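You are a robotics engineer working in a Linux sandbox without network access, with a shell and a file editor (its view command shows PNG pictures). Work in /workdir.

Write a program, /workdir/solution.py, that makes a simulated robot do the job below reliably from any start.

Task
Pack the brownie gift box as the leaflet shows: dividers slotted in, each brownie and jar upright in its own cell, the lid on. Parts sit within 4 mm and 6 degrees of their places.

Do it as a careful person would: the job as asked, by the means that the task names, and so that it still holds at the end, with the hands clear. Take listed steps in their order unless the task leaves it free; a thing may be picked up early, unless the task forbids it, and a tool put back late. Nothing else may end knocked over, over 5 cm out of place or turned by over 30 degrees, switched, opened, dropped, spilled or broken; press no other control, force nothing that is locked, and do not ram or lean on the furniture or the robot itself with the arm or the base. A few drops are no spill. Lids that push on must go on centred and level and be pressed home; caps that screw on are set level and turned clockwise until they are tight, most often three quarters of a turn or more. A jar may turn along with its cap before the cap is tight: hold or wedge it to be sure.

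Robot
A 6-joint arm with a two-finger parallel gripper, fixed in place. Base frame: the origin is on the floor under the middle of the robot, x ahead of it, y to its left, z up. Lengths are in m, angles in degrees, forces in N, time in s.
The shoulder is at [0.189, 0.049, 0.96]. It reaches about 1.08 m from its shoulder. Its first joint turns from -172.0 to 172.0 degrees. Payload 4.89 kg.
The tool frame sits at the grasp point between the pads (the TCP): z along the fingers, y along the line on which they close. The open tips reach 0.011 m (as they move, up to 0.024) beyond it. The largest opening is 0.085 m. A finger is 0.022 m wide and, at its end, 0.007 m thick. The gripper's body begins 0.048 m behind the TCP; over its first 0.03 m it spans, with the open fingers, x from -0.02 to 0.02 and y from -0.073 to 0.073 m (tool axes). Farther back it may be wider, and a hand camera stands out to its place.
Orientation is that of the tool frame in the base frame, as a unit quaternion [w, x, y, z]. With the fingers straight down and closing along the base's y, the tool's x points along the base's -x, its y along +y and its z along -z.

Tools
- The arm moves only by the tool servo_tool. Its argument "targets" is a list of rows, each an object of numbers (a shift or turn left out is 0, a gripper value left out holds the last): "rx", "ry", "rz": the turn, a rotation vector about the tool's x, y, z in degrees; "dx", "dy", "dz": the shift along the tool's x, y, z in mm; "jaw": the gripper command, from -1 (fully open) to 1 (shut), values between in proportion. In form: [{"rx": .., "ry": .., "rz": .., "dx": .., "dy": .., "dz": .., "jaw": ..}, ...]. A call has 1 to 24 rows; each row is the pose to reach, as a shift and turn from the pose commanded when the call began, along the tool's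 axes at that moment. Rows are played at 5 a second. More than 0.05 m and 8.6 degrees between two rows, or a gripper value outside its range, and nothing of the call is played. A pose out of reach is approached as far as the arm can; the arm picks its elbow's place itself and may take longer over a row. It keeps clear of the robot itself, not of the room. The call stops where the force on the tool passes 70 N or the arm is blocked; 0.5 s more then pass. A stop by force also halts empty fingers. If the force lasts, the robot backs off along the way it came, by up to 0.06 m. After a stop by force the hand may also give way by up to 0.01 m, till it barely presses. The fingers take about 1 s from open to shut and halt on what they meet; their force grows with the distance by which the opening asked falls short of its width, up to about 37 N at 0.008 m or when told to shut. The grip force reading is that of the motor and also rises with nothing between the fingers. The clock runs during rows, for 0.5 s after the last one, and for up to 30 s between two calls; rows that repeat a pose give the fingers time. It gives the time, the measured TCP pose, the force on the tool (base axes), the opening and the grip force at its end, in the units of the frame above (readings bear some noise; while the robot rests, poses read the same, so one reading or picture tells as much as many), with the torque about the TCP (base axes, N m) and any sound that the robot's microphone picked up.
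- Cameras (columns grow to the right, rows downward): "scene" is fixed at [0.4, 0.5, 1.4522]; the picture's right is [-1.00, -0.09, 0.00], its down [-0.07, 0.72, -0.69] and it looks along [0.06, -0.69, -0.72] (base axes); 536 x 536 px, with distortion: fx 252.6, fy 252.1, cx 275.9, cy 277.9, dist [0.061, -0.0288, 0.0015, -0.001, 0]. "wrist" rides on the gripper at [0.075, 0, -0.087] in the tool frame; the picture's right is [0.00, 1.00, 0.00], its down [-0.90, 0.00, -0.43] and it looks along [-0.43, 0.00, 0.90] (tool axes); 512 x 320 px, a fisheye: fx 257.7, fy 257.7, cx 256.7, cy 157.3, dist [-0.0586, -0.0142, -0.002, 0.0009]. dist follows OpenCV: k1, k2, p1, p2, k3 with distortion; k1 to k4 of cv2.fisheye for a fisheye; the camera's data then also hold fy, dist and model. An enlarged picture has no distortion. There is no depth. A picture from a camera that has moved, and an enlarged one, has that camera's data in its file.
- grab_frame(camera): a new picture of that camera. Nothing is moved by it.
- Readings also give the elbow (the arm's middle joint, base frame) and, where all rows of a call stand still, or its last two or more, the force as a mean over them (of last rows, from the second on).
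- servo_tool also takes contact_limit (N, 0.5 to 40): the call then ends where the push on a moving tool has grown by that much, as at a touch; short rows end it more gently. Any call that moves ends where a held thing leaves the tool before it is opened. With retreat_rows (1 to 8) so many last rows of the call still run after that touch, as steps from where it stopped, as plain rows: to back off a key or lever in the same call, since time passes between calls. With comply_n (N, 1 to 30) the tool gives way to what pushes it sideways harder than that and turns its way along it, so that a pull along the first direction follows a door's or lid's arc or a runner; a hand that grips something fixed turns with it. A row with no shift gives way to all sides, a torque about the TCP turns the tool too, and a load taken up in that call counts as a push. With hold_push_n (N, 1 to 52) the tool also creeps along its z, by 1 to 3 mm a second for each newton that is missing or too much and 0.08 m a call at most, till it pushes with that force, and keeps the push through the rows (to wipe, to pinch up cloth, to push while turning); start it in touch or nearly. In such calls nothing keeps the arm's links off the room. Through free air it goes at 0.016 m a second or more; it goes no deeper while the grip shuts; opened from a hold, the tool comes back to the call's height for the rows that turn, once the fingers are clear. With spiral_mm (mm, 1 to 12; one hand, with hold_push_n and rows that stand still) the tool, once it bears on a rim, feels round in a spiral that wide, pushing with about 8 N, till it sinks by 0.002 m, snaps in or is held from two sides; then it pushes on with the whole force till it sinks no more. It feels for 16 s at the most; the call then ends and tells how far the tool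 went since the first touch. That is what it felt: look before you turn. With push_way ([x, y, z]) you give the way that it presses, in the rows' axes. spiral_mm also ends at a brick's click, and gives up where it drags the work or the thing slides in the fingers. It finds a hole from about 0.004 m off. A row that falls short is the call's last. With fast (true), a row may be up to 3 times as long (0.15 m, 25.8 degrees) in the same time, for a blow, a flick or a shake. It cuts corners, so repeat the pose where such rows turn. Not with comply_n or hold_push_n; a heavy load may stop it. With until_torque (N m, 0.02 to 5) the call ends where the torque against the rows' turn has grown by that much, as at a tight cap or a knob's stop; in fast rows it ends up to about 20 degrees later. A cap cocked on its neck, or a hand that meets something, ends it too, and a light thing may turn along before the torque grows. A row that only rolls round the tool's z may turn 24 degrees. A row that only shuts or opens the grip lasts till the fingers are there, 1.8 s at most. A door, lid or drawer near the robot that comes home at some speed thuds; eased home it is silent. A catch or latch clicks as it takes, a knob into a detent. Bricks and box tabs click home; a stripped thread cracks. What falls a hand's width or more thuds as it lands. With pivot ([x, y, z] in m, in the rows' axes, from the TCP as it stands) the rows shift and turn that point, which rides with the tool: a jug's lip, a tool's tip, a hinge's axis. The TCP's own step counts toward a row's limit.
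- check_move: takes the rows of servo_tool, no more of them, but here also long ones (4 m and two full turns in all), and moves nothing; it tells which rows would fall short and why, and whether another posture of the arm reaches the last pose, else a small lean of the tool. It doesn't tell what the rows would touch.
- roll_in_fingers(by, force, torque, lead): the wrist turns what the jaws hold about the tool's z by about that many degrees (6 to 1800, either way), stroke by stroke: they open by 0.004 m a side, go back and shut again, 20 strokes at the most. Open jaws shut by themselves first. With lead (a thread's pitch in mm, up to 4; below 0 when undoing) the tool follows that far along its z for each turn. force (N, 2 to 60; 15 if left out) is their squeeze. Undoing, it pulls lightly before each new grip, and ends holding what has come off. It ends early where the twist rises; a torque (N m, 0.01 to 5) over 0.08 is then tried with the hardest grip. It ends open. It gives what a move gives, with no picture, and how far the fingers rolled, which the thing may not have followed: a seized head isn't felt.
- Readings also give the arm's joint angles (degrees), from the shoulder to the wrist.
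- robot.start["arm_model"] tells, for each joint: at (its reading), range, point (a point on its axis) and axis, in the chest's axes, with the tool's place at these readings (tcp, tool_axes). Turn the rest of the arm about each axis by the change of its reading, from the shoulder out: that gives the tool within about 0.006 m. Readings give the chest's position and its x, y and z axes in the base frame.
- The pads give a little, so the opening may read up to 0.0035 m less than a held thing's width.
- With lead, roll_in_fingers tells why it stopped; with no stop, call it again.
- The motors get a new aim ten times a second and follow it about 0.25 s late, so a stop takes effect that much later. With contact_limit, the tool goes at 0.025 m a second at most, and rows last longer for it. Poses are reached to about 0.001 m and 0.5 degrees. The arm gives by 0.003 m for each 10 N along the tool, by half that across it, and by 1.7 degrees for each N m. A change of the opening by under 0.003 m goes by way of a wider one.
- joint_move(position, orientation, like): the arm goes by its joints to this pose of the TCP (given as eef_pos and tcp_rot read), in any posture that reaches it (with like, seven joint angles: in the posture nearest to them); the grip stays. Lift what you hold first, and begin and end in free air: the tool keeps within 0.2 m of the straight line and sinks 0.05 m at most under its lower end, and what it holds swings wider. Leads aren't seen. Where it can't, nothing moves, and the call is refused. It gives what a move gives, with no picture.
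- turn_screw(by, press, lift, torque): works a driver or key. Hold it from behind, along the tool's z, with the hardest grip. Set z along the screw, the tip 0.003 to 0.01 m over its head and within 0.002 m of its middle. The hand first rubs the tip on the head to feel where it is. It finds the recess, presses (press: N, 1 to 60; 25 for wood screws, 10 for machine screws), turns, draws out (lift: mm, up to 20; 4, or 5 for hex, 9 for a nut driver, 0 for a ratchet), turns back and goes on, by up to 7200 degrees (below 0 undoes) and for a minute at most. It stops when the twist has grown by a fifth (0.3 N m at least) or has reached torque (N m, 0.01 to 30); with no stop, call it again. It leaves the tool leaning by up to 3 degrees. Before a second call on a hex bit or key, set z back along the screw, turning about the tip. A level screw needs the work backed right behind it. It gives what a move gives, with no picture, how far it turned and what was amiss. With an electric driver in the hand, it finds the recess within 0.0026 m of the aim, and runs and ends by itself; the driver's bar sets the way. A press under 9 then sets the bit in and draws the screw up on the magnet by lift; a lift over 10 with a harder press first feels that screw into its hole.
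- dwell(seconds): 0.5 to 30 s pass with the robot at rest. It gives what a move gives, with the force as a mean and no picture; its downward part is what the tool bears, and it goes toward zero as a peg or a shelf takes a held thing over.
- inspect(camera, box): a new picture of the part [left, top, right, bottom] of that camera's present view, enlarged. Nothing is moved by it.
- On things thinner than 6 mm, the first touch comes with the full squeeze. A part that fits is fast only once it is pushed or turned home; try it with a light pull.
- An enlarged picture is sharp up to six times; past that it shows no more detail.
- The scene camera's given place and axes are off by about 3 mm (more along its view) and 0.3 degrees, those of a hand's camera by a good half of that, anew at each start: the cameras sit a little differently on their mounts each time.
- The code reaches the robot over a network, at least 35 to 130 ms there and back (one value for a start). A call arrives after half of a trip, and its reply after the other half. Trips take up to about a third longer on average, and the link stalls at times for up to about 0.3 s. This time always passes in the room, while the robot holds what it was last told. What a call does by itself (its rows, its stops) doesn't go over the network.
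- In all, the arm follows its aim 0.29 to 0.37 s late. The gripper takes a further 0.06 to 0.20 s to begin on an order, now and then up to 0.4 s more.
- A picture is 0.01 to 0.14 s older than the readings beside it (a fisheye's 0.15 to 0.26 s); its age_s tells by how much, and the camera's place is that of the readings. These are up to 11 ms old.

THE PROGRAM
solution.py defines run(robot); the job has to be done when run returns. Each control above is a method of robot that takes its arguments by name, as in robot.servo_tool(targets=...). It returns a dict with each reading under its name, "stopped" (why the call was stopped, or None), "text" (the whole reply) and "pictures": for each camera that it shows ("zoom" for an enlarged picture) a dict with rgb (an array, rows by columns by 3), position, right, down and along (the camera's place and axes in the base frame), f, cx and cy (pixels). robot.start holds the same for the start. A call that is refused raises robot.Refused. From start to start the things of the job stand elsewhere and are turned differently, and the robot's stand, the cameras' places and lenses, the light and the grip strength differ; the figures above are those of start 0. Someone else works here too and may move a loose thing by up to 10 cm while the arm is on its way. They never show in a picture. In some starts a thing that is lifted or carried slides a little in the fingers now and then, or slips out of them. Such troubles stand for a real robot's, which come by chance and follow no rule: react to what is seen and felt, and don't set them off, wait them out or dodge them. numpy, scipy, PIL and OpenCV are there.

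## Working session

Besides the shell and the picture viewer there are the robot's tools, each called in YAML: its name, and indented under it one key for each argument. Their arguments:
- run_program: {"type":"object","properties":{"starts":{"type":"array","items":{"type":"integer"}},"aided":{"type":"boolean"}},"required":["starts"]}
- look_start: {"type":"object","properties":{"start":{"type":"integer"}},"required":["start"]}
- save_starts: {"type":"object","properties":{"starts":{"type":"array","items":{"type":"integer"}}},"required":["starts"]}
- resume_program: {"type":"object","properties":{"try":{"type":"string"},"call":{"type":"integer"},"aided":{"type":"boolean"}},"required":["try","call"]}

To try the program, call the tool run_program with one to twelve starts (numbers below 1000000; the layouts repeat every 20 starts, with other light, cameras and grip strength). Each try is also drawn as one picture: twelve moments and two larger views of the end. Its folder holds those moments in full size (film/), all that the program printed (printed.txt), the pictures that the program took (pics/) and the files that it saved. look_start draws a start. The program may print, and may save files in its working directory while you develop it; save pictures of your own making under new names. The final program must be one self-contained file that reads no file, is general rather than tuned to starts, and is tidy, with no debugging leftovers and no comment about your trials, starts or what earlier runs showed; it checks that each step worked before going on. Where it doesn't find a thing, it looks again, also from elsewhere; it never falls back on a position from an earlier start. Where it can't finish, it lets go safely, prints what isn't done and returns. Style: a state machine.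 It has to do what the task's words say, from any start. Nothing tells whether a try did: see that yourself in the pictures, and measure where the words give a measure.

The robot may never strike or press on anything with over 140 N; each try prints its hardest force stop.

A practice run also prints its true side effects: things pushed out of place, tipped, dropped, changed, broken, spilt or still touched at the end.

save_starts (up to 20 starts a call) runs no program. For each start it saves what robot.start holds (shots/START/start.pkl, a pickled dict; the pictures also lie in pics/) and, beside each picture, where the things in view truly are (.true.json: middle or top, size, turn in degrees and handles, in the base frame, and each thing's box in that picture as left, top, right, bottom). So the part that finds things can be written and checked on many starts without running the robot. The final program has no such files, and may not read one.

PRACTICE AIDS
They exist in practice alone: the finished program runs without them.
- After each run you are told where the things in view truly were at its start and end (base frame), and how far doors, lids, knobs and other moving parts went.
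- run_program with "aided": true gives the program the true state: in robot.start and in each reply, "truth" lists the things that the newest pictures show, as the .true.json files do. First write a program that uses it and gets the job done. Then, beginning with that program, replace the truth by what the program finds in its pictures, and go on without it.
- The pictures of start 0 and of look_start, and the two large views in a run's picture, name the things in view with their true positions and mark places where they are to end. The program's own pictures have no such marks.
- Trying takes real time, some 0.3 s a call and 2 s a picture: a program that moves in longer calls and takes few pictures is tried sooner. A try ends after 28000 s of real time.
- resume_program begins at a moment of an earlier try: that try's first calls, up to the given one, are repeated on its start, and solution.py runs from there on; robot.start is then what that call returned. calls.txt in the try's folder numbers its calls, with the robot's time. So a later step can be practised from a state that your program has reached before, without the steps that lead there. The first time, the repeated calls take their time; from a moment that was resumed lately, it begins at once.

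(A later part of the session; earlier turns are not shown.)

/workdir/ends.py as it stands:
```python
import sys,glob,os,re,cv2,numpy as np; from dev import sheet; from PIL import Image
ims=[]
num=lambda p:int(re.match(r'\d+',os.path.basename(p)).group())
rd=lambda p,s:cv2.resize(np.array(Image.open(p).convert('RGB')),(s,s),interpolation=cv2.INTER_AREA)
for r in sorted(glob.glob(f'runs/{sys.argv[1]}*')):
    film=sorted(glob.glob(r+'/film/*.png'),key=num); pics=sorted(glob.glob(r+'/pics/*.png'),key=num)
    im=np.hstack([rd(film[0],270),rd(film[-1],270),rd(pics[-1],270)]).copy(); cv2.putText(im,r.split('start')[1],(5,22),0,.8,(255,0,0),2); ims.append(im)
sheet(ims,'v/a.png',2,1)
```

run_program:
  starts: [170,171,172,173,174,175,176,177,178,179]

```text
start 170: the program ran to its end; ended at 695 s after 592 calls; force stops 0; side effects: none; picture: runs/073_start170/film.png
truly, at the start (base frame, m): long gold divider middle [0.502, 0.288, 0.762], turned -14.0 degrees; long gold divider middle [0.493, 0.253, 0.762], turned -14.0 degrees; short gold divider middle [0.484, 0.219, 0.762], turned -14.0 degrees; short gold divider middle [0.475, 0.184, 0.762], turned -14.0 degrees; short gold divider middle [0.466, 0.149, 0.762], turned -14.0 degrees; toffee sauce jar middle [0.423, -0.075, 0.757], turned -71.0 degrees; toffee sauce jar middle [0.401, -0.237, 0.757], turned 17.0 degrees; toffee brownie middle [0.53, -0.348, 0.761], turned -173.0 degrees; toffee brownie middle [0.719, -0.408, 0.761], turned 174.0 degrees; toffee brownie middle [0.401, -0.349, 0.755], turned 79.0 degrees; toffee brownie middle [0.477, -0.453, 0.758], turned 146.0 degrees; pistachio brownie middle [0.565, -0.194, 0.761], turned 37.0 degrees; pistachio brownie middle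 [0.432, -0.15, 0.757], turned -151.0 degrees; raspberry brownie middle [0.601, -0.364, 0.761], turned 4.0 degrees; raspberry brownie middle [0.495, -0.25, 0.761], turned 74.0 degrees; blondie middle [0.624, -0.457, 0.755], turned 101.0 degrees
truly, at the end (base frame, m): long gold divider middle [0.536, -0.04, 0.765], turned -90.0 degrees; long gold divider middle [0.586, -0.041, 0.765], turned -90.0 degrees; short gold divider middle [0.561, -0.04, 0.765], turned 0.0 degrees; short gold divider middle [0.561, -0.091, 0.765], turned 0.0 degrees; short gold divider middle [0.56, 0.01, 0.765], turned 0.0 degrees; toffee sauce jar middle [0.561, -0.015, 0.765], turned -72.0 degrees; toffee sauce jar middle [0.56, -0.066, 0.765], turned 21.0 degrees; toffee brownie middle [0.611, -0.015, 0.763], turned 180.0 degrees; toffee brownie middle [0.561, 0.035, 0.763], turned 91.0 degrees; toffee brownie middle [0.511, -0.065, 0.763], turned 90.0 degrees; toffee brownie middle [0.561, -0.116, 0.763], turned 179.0 degrees; pistachio brownie middle [0.51, -0.017, 0.763], turned 2.0 degrees; pistachio brownie middle [0.612, -0.066, 0.763], turned -179.0 degrees; raspberry brownie middle [0.611, 0.035, 0.763], turned -1.0 degrees; raspberry brownie middle [0.511, -0.116, 0.763], turned 91.0 degrees; blondie middle [0.511, 0.034, 0.763], turned 88.0 degrees
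Setback in insert (long divider due): the part did not go in.
Setback in insert (short divider due): the part did not go in.
The box is packed and its lid is on.

start 171: the program ran to its end; ended at 697 s after 591 calls; force stops 0; side effects: none; picture: runs/073_start171/film.png
truly, at the start (base frame, m): long gold divider middle [0.557, 0.146, 0.762], turned -6.0 degrees; long gold divider middle [0.553, 0.111, 0.762], turned -6.0 degrees; short gold divider middle [0.549, 0.075, 0.762], turned -6.0 degrees; short gold divider middle [0.545, 0.039, 0.762], turned -6.0 degrees; short gold divider middle [0.541, 0.003, 0.762], turned -6.0 degrees; toffee sauce jar middle [0.738, -0.207, 0.757], turned -159.0 degrees; toffee sauce jar middle [0.746, -0.619, 0.757], turned 89.0 degrees; toffee brownie middle [0.586, -0.337, 0.76], turned -10.0 degrees; toffee brownie middle [0.52, -0.443, 0.761], turned 96.0 degrees; toffee brownie middle [0.437, -0.474, 0.755], turned 95.0 degrees; toffee brownie middle [0.483, -0.241, 0.757], turned -59.0 degrees; pistachio brownie middle [0.538, -0.581, 0.76], turned 74.0 degrees; pistachio brownie middle [0.741, -0.397, 0.761], turned -14.0 degrees; raspberry brownie middle [0.629, -0.617, 0.755], turned 80.0 degrees; raspberry brownie middle [0.603, -0.557, 0.761], turned 5.0 degrees; blondie middle [0.879, -0.546, 0.755], turned -171.0 degrees
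truly, at the end (base frame, m): long gold divider middle [0.585, -0.189, 0.765], turned -90.0 degrees; long gold divider middle [0.635, -0.189, 0.765], turned -90.0 degrees; short gold divider middle [0.609, -0.239, 0.765], turned 0.0 degrees; short gold divider middle [0.61, -0.139, 0.765], turned 0.0 degrees; toffee sauce jar middle [0.61, -0.163, 0.765], turned -159.0 degrees; toffee sauce jar middle [0.608, -0.215, 0.765], turned 92.0 degrees; toffee brownie middle [0.611, -0.264, 0.763], turned -2.0 degrees; toffee brownie middle [0.61, -0.113, 0.763], turned 180.0 degrees; toffee brownie middle [0.659, -0.164, 0.763], turned 88.0 degrees; toffee brownie middle [0.56, -0.214, 0.763], turned -91.0 degrees; pistachio brownie middle [0.56, -0.164, 0.763], turned 0.0 degrees; pistachio brownie middle [0.661, -0.215, 0.763], turned 0.0 degrees; raspberry brownie middle [0.559, -0.263, 0.763], turned 91.0 degrees; raspberry brownie middle [0.661, -0.114, 0.763], turned 0.0 degrees; blondie middle [0.561, -0.113, 0.763], turned 180.0 degrees; blondie middle [0.661, -0.264, 0.763], turned 180.0 degrees
Setback in grasp (toffee brownie due): stopped in row 5: the held thing left the tool; the commanded pose is now the measured one.
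Setback in carry (blondie due): stopped in row 10: the held thing left the tool; the commanded pose is now the measured one.
The box is packed and its lid is on.

start 172: the program ran to its end; ended at 640 s after 549 calls; force stops 0; side effects: none; picture: runs/073_start172/film.png
truly, at the start (base frame, m): long gold divider middle [0.464, 0.275, 0.762], turned 7.0 degrees; long gold divider middle [0.468, 0.24, 0.762], turned 7.0 degrees; short gold divider middle [0.473, 0.204, 0.762], turned 7.0 degrees; short gold divider middle [0.477, 0.168, 0.762], turned 7.0 degrees; short gold divider middle [0.481, 0.132, 0.762], turned 7.0 degrees; toffee sauce jar middle [0.494, -0.363, 0.763], turned 1.0 degrees; toffee sauce jar middle [0.356, -0.007, 0.757], turned -62.0 degrees; toffee brownie middle [0.358, -0.473, 0.755], turned 100.0 degrees; toffee brownie middle [0.637, -0.248, 0.761], turned 65.0 degrees; toffee brownie middle [0.724, -0.453, 0.755], turned -54.0 degrees; toffee brownie middle [0.493, -0.299, 0.761], turned 77.0 degrees; pistachio brownie middle [0.673, 0.011, 0.755], turned -119.0 degrees; pistachio brownie middle [0.539, -0.192, 0.761], turned -24.0 degrees; raspberry brownie middle [0.336, -0.214, 0.755], turned -120.0 degrees; raspberry brownie middle [0.63, -0.46, 0.755], turned 85.0 degrees; blondie middle [0.673, -0.066, 0.755], turned -126.0 degrees
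truly, at the end (base frame, m): long gold divider middle [0.484, -0.041, 0.765], turned 90.0 degrees; long gold divider middle [0.534, -0.041, 0.765], turned 90.0 degrees; short gold divider middle [0.509, -0.041, 0.765], turned 0.0 degrees; short gold divider middle [0.509, -0.091, 0.765], turned 0.0 degrees; short gold divider middle [0.51, 0.009, 0.765], turned 0.0 degrees; toffee sauce jar middle [0.51, -0.014, 0.765], turned 5.0 degrees; toffee sauce jar middle [0.509, -0.066, 0.765], turned -64.0 degrees; toffee brownie middle [0.509, -0.115, 0.763], turned 90.0 degrees; toffee brownie middle [0.458, -0.067, 0.763], turned 90.0 degrees; toffee brownie middle [0.509, 0.034, 0.763], turned -90.0 degrees; toffee brownie middle [0.558, -0.018, 0.763], turned 89.0 degrees; pistachio brownie middle [0.56, -0.066, 0.763], turned -90.0 degrees; pistachio brownie middle [0.46, -0.017, 0.763], turned -90.0 degrees; raspberry brownie middle [0.56, 0.033, 0.763], turned -90.0 degrees; raspberry brownie middle [0.459, -0.115, 0.763], turned 90.0 degrees; blondie middle [0.461, 0.033, 0.763], turned -90.0 degrees
The box is packed and its lid is on.

start 173: the program ran to its end; ended at 699 s after 559 calls; force stops 0; side effects: none; picture: runs/073_start173/film.png
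truly, at the start (base frame, m): long gold divider middle [0.522, 0.231, 0.762], turned -4.0 degrees; long gold divider middle [0.52, 0.195, 0.762], turned -4.0 degrees; short gold divider middle [0.517, 0.159, 0.762], turned -4.0 degrees; short gold divider middle [0.515, 0.123, 0.762], turned -4.0 degrees; short gold divider middle [0.512, 0.087, 0.762], turned -4.0 degrees; toffee sauce jar middle [0.781, -0.061, 0.757], turned -18.0 degrees; toffee sauce jar middle [0.607, -0.516, 0.757], turned -47.0 degrees; toffee brownie middle [0.441, -0.473, 0.755], turned -179.0 degrees; toffee brownie middle [0.449, -0.404, 0.755], turned 170.0 degrees; toffee brownie middle [0.72, -0.382, 0.761], turned -119.0 degrees; toffee brownie middle [0.443, -0.181, 0.755], turned 171.0 degrees; pistachio brownie middle [0.449, -0.077, 0.755], turned -66.0 degrees; pistachio brownie middle [0.76, -0.194, 0.755], turned -92.0 degrees; raspberry brownie middle [0.451, -0.286, 0.755], turned -171.0 degrees; raspberry brownie middle [0.765, -0.294, 0.761], turned 43.0 degrees; blondie middle [0.685, -0.474, 0.761], turned -12.0 degrees
truly, at the end (base frame, m): long gold divider middle [0.586, -0.089, 0.765], turned -90.0 degrees; long gold divider middle [0.636, -0.089, 0.765], turned -90.0 degrees; short gold divider middle [0.611, -0.089, 0.765], turned 0.0 degrees; short gold divider middle [0.612, -0.139, 0.765], turned 0.0 degrees; short gold divider middle [0.611, -0.039, 0.765], turned 0.0 degrees; toffee sauce jar middle [0.61, -0.063, 0.765], turned -14.0 degrees; toffee sauce jar middle [0.61, -0.113, 0.765], turned -45.0 degrees; toffee brownie middle [0.662, -0.064, 0.763], turned -180.0 degrees; toffee brownie middle [0.611, -0.014, 0.763], turned 90.0 degrees;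 toffee brownie middle [0.61, -0.163, 0.763], turned -180.0 degrees; toffee brownie middle [0.562, -0.114, 0.763], turned 179.0 degrees; pistachio brownie middle [0.562, -0.063, 0.763], turned -91.0 degrees; pistachio brownie middle [0.661, -0.113, 0.763], turned -90.0 degrees; raspberry brownie middle [0.66, -0.015, 0.763], turned 180.0 degrees; raspberry brownie middle [0.562, -0.164, 0.763], turned 0.0 degrees; blondie middle [0.661, -0.163, 0.763], turned -1.0 degrees
The box is packed and its lid is on.

start 174: the program ran to its end; ended at 675 s after 543 calls; force stops 0; side effects: none; picture: runs/073_start174/film.png
truly, at the start (base frame, m): long gold divider middle [0.478, 0.176, 0.762], turned 3.0 degrees; long gold divider middle [0.48, 0.141, 0.762], turned 3.0 degrees; short gold divider middle [0.482, 0.105, 0.762], turned 3.0 degrees; short gold divider middle [0.484, 0.069, 0.762], turned 3.0 degrees; short gold divider middle [0.486, 0.033, 0.762], turned 3.0 degrees; toffee sauce jar middle [0.417, -0.242, 0.757], turned -34.0 degrees; toffee sauce jar middle [0.653, -0.486, 0.763], turned -176.0 degrees; toffee brownie middle [0.393, -0.327, 0.755], turned -21.0 degrees; toffee brownie middle [0.404, -0.169, 0.755], turned -155.0 degrees; toffee brownie middle [0.586, -0.53, 0.76], turned 9.0 degrees; toffee brownie middle [0.789, -0.552, 0.755], turned 128.0 degrees; pistachio brownie middle [0.554, -0.412, 0.761], turned 11.0 degrees; pistachio brownie middle [0.634, -0.293, 0.76], turned 14.0 degrees; raspberry brownie middle [0.708, -0.374, 0.761], turned 50.0 degrees; raspberry brownie middle [0.745, -0.083, 0.755], turned 162.0 degrees; blondie middle [0.719, -0.164, 0.755], turned 147.0 degrees
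truly, at the end (base frame, m): long gold divider middle [0.534, -0.14, 0.765], turned 90.0 degrees; long gold divider middle [0.584, -0.139, 0.765], turned 90.0 degrees; short gold divider middle [0.559, -0.139, 0.765], turned 0.0 degrees; short gold divider middle [0.56, -0.189, 0.765], turned 0.0 degrees; short gold divider middle [0.559, -0.089, 0.765], turned 0.0 degrees; toffee sauce jar middle [0.559, -0.116, 0.765], turned -34.0 degrees; toffee sauce jar middle [0.56, -0.163, 0.765], turned -170.0 degrees; toffee brownie middle [0.609, -0.115, 0.763], turned 1.0 degrees; toffee brownie middle [0.509, -0.165, 0.763], turned 179.0 degrees; toffee brownie middle [0.56, -0.214, 0.763], turned 0.0 degrees; toffee brownie middle [0.559, -0.064, 0.763], turned 88.0 degrees; pistachio brownie middle [0.608, -0.164, 0.763], turned 0.0 degrees; pistachio brownie middle [0.511, -0.114, 0.763], turned 90.0 degrees; raspberry brownie middle [0.511, -0.215, 0.763], turned 90.0 degrees; raspberry brownie middle [0.609, -0.064, 0.763], turned -180.0 degrees; blondie middle [0.509, -0.065, 0.763], turned 179.0 degrees
The box is packed and its lid is on.

start 175: the program ran to its end; ended at 712 s after 581 calls; force stops 0; side effects: none; picture: runs/073_start175/film.png
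truly, at the start (base frame, m): long gold divider middle [0.578, 0.253, 0.762], turned -6.0 degrees; long gold divider middle [0.575, 0.217, 0.762], turned -6.0 degrees; short gold divider middle [0.571, 0.182, 0.762], turned -6.0 degrees; short gold divider middle [0.568, 0.146, 0.762], turned -6.0 degrees; short gold divider middle [0.564, 0.11, 0.762], turned -6.0 degrees; toffee sauce jar middle [0.674, -0.354, 0.763], turned 112.0 degrees; toffee sauce jar middle [0.808, -0.16, 0.757], turned 52.0 degrees; toffee brownie middle [0.508, -0.036, 0.755], turned -4.0 degrees; toffee brownie middle [0.505, -0.25, 0.758], turned -21.0 degrees; toffee brownie middle [0.616, -0.512, 0.755], turned 134.0 degrees; pistachio brownie middle [0.649, -0.26, 0.761], turned -165.0 degrees; pistachio brownie middle [0.508, -0.499, 0.755], turned -129.0 degrees; raspberry brownie middle [0.718, -0.509, 0.755], turned 168.0 degrees; raspberry brownie middle [0.536, -0.118, 0.757], turned -169.0 degrees; blondie middle [0.793, -0.302, 0.761], turned 11.0 degrees; blondie middle [0.708, -0.431, 0.761], turned 178.0 degrees
truly, at the end (base frame, m): long gold divider middle [0.636, -0.09, 0.765], turned -90.0 degrees; long gold divider middle [0.686, -0.09, 0.765], turned -90.0 degrees; short gold divider middle [0.661, -0.09, 0.765], turned 0.0 degrees; short gold divider middle [0.661, -0.139, 0.765], turned 0.0 degrees; short gold divider middle [0.661, -0.04, 0.765], turned 0.0 degrees; toffee sauce jar middle [0.66, -0.115, 0.765], turned 115.0 degrees; toffee sauce jar middle [0.66, -0.064, 0.765], turned 54.0 degrees; toffee brownie middle [0.661, -0.013, 0.763], turned -91.0 degrees; toffee brownie middle [0.711, -0.065, 0.763], turned 1.0 degrees; toffee brownie middle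 [0.611, -0.114, 0.763], turned 0.0 degrees; toffee brownie middle [0.659, -0.167, 0.763], turned -179.0 degrees; pistachio brownie middle [0.711, -0.114, 0.763], turned 180.0 degrees; pistachio brownie middle [0.61, -0.065, 0.763], turned 1.0 degrees; raspberry brownie middle [0.61, -0.164, 0.763], turned -180.0 degrees; raspberry brownie middle [0.71, -0.015, 0.763], turned -180.0 degrees; blondie middle [0.613, -0.014, 0.763], turned 0.0 degrees
The box is packed and its lid is on.

start 176: the program ran to its end; ended at 695 s after 594 calls; force stops 0; side effects: none; picture: runs/073_start176/film.png
truly, at the start (base frame, m): long gold divider middle [0.625, 0.198, 0.762], turned 8.0 degrees; long gold divider middle [0.631, 0.162, 0.762], turned 8.0 degrees; short gold divider middle [0.636, 0.126, 0.762], turned 8.0 degrees; short gold divider middle [0.641, 0.091, 0.762], turned 8.0 degrees; short gold divider middle [0.646, 0.055, 0.762], turned 8.0 degrees; toffee sauce jar middle [0.884, -0.544, 0.757], turned 166.0 degrees; toffee sauce jar middle [0.491, -0.062, 0.757], turned -75.0 degrees; toffee brownie middle [0.598, -0.429, 0.761], turned -53.0 degrees; toffee brownie middle [0.729, -0.36, 0.761], turned -158.0 degrees; toffee brownie middle [0.504, -0.154, 0.755], turned -178.0 degrees; toffee brownie middle [0.653, -0.301, 0.761], turned 46.0 degrees; pistachio brownie middle [0.508, -0.225, 0.755], turned 116.0 degrees; pistachio brownie middle [0.786, -0.56, 0.755], turned 94.0 degrees; raspberry brownie middle [0.796, -0.357, 0.761], turned -172.0 degrees; raspberry brownie middle [0.792, -0.451, 0.761], turned -149.0 degrees; blondie middle [0.811, -0.251, 0.755], turned 81.0 degrees
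truly, at the end (base frame, m): long gold divider middle [0.636, -0.141, 0.765], turned 90.0 degrees; long gold divider middle [0.686, -0.141, 0.765], turned 90.0 degrees; short gold divider middle [0.661, -0.141, 0.765], turned 0.0 degrees; short gold divider middle [0.662, -0.192, 0.765], turned 0.0 degrees; short gold divider middle [0.661, -0.091, 0.765], turned 0.0 degrees; toffee sauce jar middle [0.661, -0.166, 0.765], turned -106.0 degrees; toffee sauce jar middle [0.66, -0.117, 0.765], turned -78.0 degrees; toffee brownie middle [0.66, -0.065, 0.763], turned -1.0 degrees; toffee brownie middle [0.612, -0.167, 0.763], turned -179.0 degrees; toffee brownie middle [0.711, -0.117, 0.763], turned -179.0 degrees; toffee brownie middle [0.661, -0.216, 0.763], turned 2.0 degrees; pistachio brownie middle [0.71, -0.166, 0.763], turned 92.0 degrees; pistachio brownie middle [0.61, -0.117, 0.763], turned -180.0 degrees; raspberry brownie middle [0.71, -0.066, 0.763], turned 177.0 degrees; raspberry brownie middle [0.611, -0.217, 0.763], turned -179.0 degrees; blondie middle [0.71, -0.216, 0.763], turned 91.0 degrees
Setback in grasp (toffee brownie due): the fingers did not close on the part.
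The box is packed and its lid is on.

start 177: the program ran to its end; ended at 648 s after 561 calls; force stops 0; side effects: none; picture: runs/073_start177/film.png
truly, at the start (base frame, m): long gold divider middle [0.536, 0.297, 0.762], turned 20.0 degrees; long gold divider middle [0.548, 0.263, 0.762], turned 20.0 degrees; short gold divider middle [0.56, 0.229, 0.762], turned 20.0 degrees; short gold divider middle [0.572, 0.195, 0.762], turned 20.0 degrees; short gold divider middle [0.584, 0.161, 0.762], turned 20.0 degrees; toffee sauce jar middle [0.758, -0.026, 0.757], turned 91.0 degrees; toffee sauce jar middle [0.597, -0.281, 0.763], turned -179.0 degrees; toffee brownie middle [0.686, -0.468, 0.755], turned 31.0 degrees; toffee brownie middle [0.445, -0.142, 0.755], turned 124.0 degrees; toffee brownie middle [0.556, -0.469, 0.755], turned -22.0 degrees; toffee brownie middle [0.683, -0.304, 0.761], turned -103.0 degrees; pistachio brownie middle [0.69, -0.365, 0.761], turned -90.0 degrees; pistachio brownie middle [0.456, -0.24, 0.757], turned 149.0 degrees; raspberry brownie middle [0.476, -0.393, 0.759], turned 14.0 degrees; raspberry brownie middle [0.77, -0.214, 0.761], turned -39.0 degrees; blondie middle [0.771, -0.11, 0.755], turned -28.0 degrees
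truly, at the end (base frame, m): long gold divider middle [0.586, -0.04, 0.765], turned 90.0 degrees; long gold divider middle [0.636, -0.04, 0.765], turned 90.0 degrees; short gold divider middle [0.611, -0.089, 0.765], turned 0.0 degrees; short gold divider middle [0.61, 0.01, 0.765], turned 0.0 degrees; toffee sauce jar middle [0.612, -0.016, 0.765], turned 84.0 degrees; toffee sauce jar middle [0.611, -0.063, 0.765], turned -176.0 degrees; toffee brownie middle [0.611, 0.035, 0.763], turned -1.0 degrees; toffee brownie middle [0.661, -0.014, 0.763], turned 90.0 degrees; toffee brownie middle [0.611, -0.112, 0.763], turned 1.0 degrees; toffee brownie middle [0.562, -0.064, 0.763], turned 177.0 degrees; pistachio brownie middle [0.662, -0.066, 0.763], turned -91.0 degrees; pistachio brownie middle [0.561, -0.015, 0.763], turned 179.0 degrees; raspberry brownie middle [0.662, 0.035, 0.763], turned 0.0 degrees; raspberry brownie middle [0.561, -0.116, 0.763], turned -1.0 degrees; blondie middle [0.562, 0.035, 0.763], turned -2.0 degrees; blondie middle [0.661, -0.115, 0.763], turned 89.0 degrees
Setback in confirm (toffee brownie due): the part has turned in the fingers.
The box is packed and its lid is on.

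start 178: the program ran to its end; ended at 648 s after 551 calls; force stops 0; side effects: none; picture: runs/073_start178/film.png
truly, at the start (base frame, m): long gold divider middle [0.581, 0.279, 0.762], turned 34.0 degrees; long gold divider middle [0.601, 0.249, 0.762], turned 34.0 degrees; short gold divider middle [0.622, 0.22, 0.762], turned 34.0 degrees; short gold divider middle [0.642, 0.19, 0.762], turned 34.0 degrees; short gold divider middle [0.662, 0.16, 0.762], turned 34.0 degrees; toffee sauce jar middle [0.486, -0.247, 0.757], turned 48.0 degrees; toffee sauce jar middle [0.643, -0.219, 0.763], turned -95.0 degrees; toffee brownie middle [0.57, -0.458, 0.755], turned 172.0 degrees; toffee brownie middle [0.5, 0.044, 0.755], turned 129.0 degrees; toffee brownie middle [0.5, -0.469, 0.755], turned -61.0 degrees; toffee brownie middle [0.83, -0.347, 0.761], turned 41.0 degrees; pistachio brownie middle [0.753, -0.284, 0.761], turned 89.0 degrees; pistachio brownie middle [0.529, -0.359, 0.76], turned 90.0 degrees; raspberry brownie middle [0.571, -0.268, 0.761], turned 93.0 degrees; raspberry brownie middle [0.501, -0.107, 0.755], turned -145.0 degrees; blondie middle [0.89, -0.43, 0.755], turned 58.0 degrees
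truly, at the end (base frame, m): long gold divider middle [0.636, -0.04, 0.765], turned 90.0 degrees; long gold divider middle [0.686, -0.041, 0.765], turned 90.0 degrees; short gold divider middle [0.661, -0.041, 0.765], turned 0.0 degrees; short gold divider middle [0.66, -0.09, 0.765], turned 0.0 degrees; short gold divider middle [0.661, 0.009, 0.765], turned 0.0 degrees; toffee sauce jar middle [0.662, -0.065, 0.765], turned 44.0 degrees; toffee sauce jar middle [0.661, -0.016, 0.765], turned -100.0 degrees; toffee brownie middle [0.661, 0.035, 0.763], turned -180.0 degrees; toffee brownie middle [0.711, -0.017, 0.763], turned 90.0 degrees; toffee brownie middle [0.661, -0.116, 0.763], turned -90.0 degrees; toffee brownie middle [0.611, -0.065, 0.763], turned 0.0 degrees; pistachio brownie middle [0.711, -0.066, 0.763], turned 90.0 degrees; pistachio brownie middle [0.61, -0.016, 0.763], turned 88.0 degrees; raspberry brownie middle [0.711, 0.035, 0.763], turned 90.0 degrees; raspberry brownie middle [0.611, -0.116, 0.763], turned 180.0 degrees; blondie middle [0.611, 0.035, 0.763], turned 90.0 degrees
The box is packed and its lid is on.

start 179: the program ran to its end; ended at 734 s after 597 calls; force stops 0; side effects: none; picture: runs/073_start179/film.png
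truly, at the start (base frame, m): long gold divider middle [0.536, 0.181, 0.762], turned 20.0 degrees; long gold divider middle [0.548, 0.147, 0.762], turned 20.0 degrees; short gold divider middle [0.561, 0.114, 0.762], turned 20.0 degrees; short gold divider middle [0.574, 0.08, 0.762], turned 20.0 degrees; short gold divider middle [0.586, 0.046, 0.762], turned 20.0 degrees; toffee sauce jar middle [0.781, -0.351, 0.763], turned -95.0 degrees; toffee sauce jar middle [0.611, -0.555, 0.757], turned 121.0 degrees; toffee brownie middle [0.504, -0.538, 0.759], turned -178.0 degrees; toffee brownie middle [0.473, -0.146, 0.755], turned -12.0 degrees; toffee brownie middle [0.796, -0.088, 0.755], turned -119.0 degrees; toffee brownie middle [0.741, -0.475, 0.761], turned -158.0 degrees; pistachio brownie middle [0.792, -0.221, 0.755], turned 71.0 degrees; pistachio brownie middle [0.468, -0.439, 0.758], turned -102.0 degrees; raspberry brownie middle [0.465, -0.251, 0.755], turned -13.0 degrees; raspberry brownie middle [0.596, -0.308, 0.761], turned 75.0 degrees; blondie middle [0.601, -0.481, 0.761], turned 90.0 degrees
truly, at the end (base frame, m): long gold divider middle [0.585, -0.139, 0.765], turned 90.0 degrees; long gold divider middle [0.635, -0.139, 0.765], turned 90.0 degrees; short gold divider middle [0.611, -0.139, 0.765], turned 0.0 degrees; short gold divider middle [0.611, -0.189, 0.765], turned 0.0 degrees; short gold divider middle [0.611, -0.089, 0.765], turned 0.0 degrees; toffee sauce jar middle [0.611, -0.114, 0.765], turned -99.0 degrees; toffee sauce jar middle [0.611, -0.163, 0.765], turned 119.0 degrees; toffee brownie middle [0.613, -0.214, 0.763], turned -179.0 degrees; toffee brownie middle [0.661, -0.114, 0.763], turned 2.0 degrees;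 toffee brownie middle [0.611, -0.064, 0.763], turned -179.0 degrees; toffee brownie middle [0.561, -0.165, 0.763], turned -178.0 degrees; pistachio brownie middle [0.56, -0.115, 0.763], turned 90.0 degrees; pistachio brownie middle [0.661, -0.164, 0.763], turned -88.0 degrees; raspberry brownie middle [0.66, -0.063, 0.763], turned 0.0 degrees; raspberry brownie middle [0.562, -0.215, 0.763], turned 90.0 degrees; blondie middle [0.661, -0.214, 0.763], turned 90.0 degrees
Setback in grasp (toffee brownie due): the fingers did not close on the part.
Setback in align (blondie due): the part is not seen in the fingers.
Setback in align (blondie due): the part is not seen in the fingers.
The box is packed and its lid is on.
```

```bash
cd /workdir && md5sum solution.py final_073.py runs/073_start170/solution.py && python ends.py 073 && ls runs/073_start170 && cat runs/073_start170/printed.txt | cut -c1-200; grep -n "DBG\|open(\|pickle\|truth" solution.py
```

```text
4ef4da2f82c4cbe4e109680a0643eddf  solution.py
4ef4da2f82c4cbe4e109680a0643eddf  final_073.py
4ef4da2f82c4cbe4e109680a0643eddf  runs/073_start170/solution.py
calls.txt
film
film.png
pics
printed.txt
solution.py
Setback in insert (long divider due): the part did not go in.
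Setback in insert (short divider due): the part did not go in.
The box is packed and its lid is on.
```

View /workdir/v/a.png

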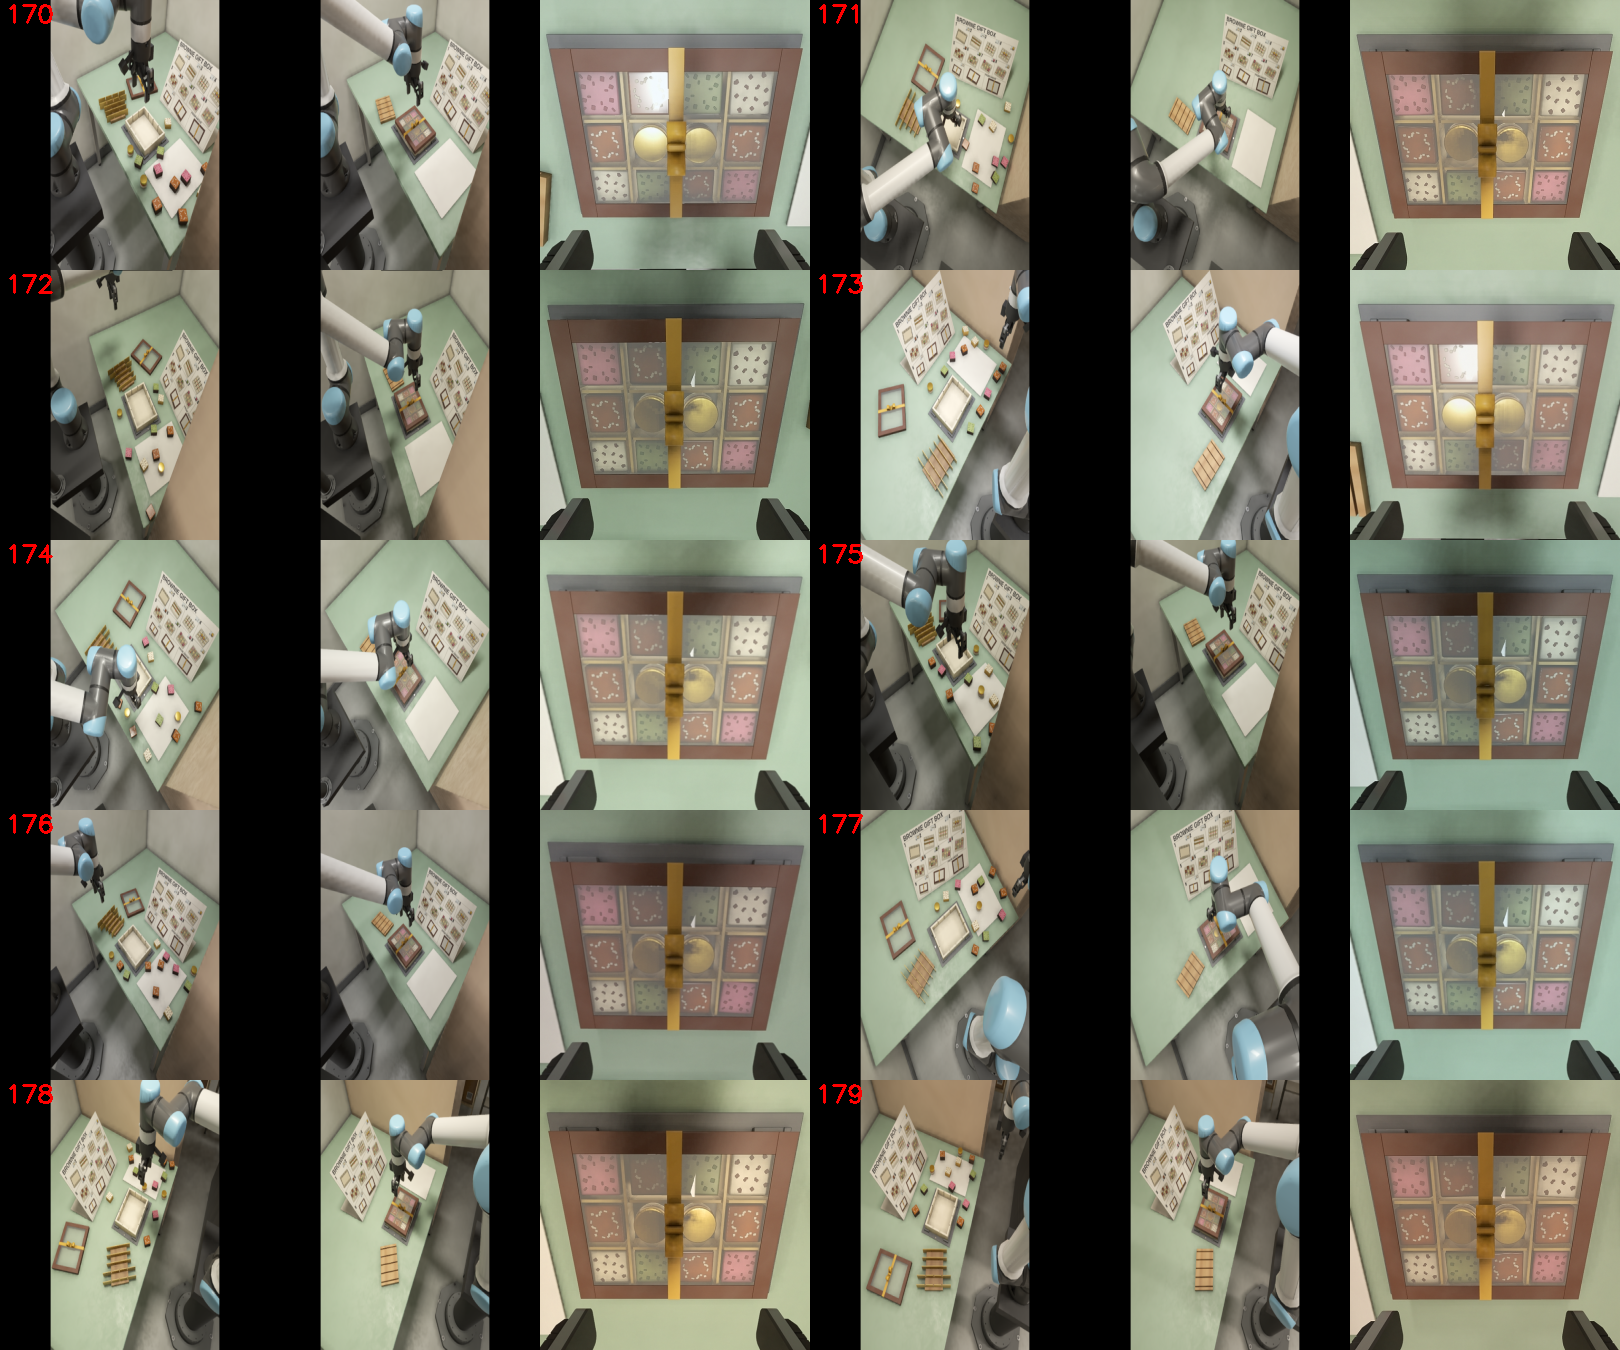

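```bash
cd /workdir && md5sum solution.py final_073.py && wc -l solution.py && python3 -m py_compile solution.py && grep -nE "open\(|pickle|truth|DBG|np\.load|imread|imwrite" solution.py | head; ls -d */ | head -50
```

```text
4ef4da2f82c4cbe4e109680a0643eddf  solution.py
4ef4da2f82c4cbe4e109680a0643eddf  final_073.py
2237 solution.py
__pycache__/
pics/
runs/
shots/
src/
src_012/
src_013/
src_014/
src_027/
src_030/
src_039/
src_045/
src_054/
src_059/
src_064/
src_073/
src_old1/
start0/
v/
```

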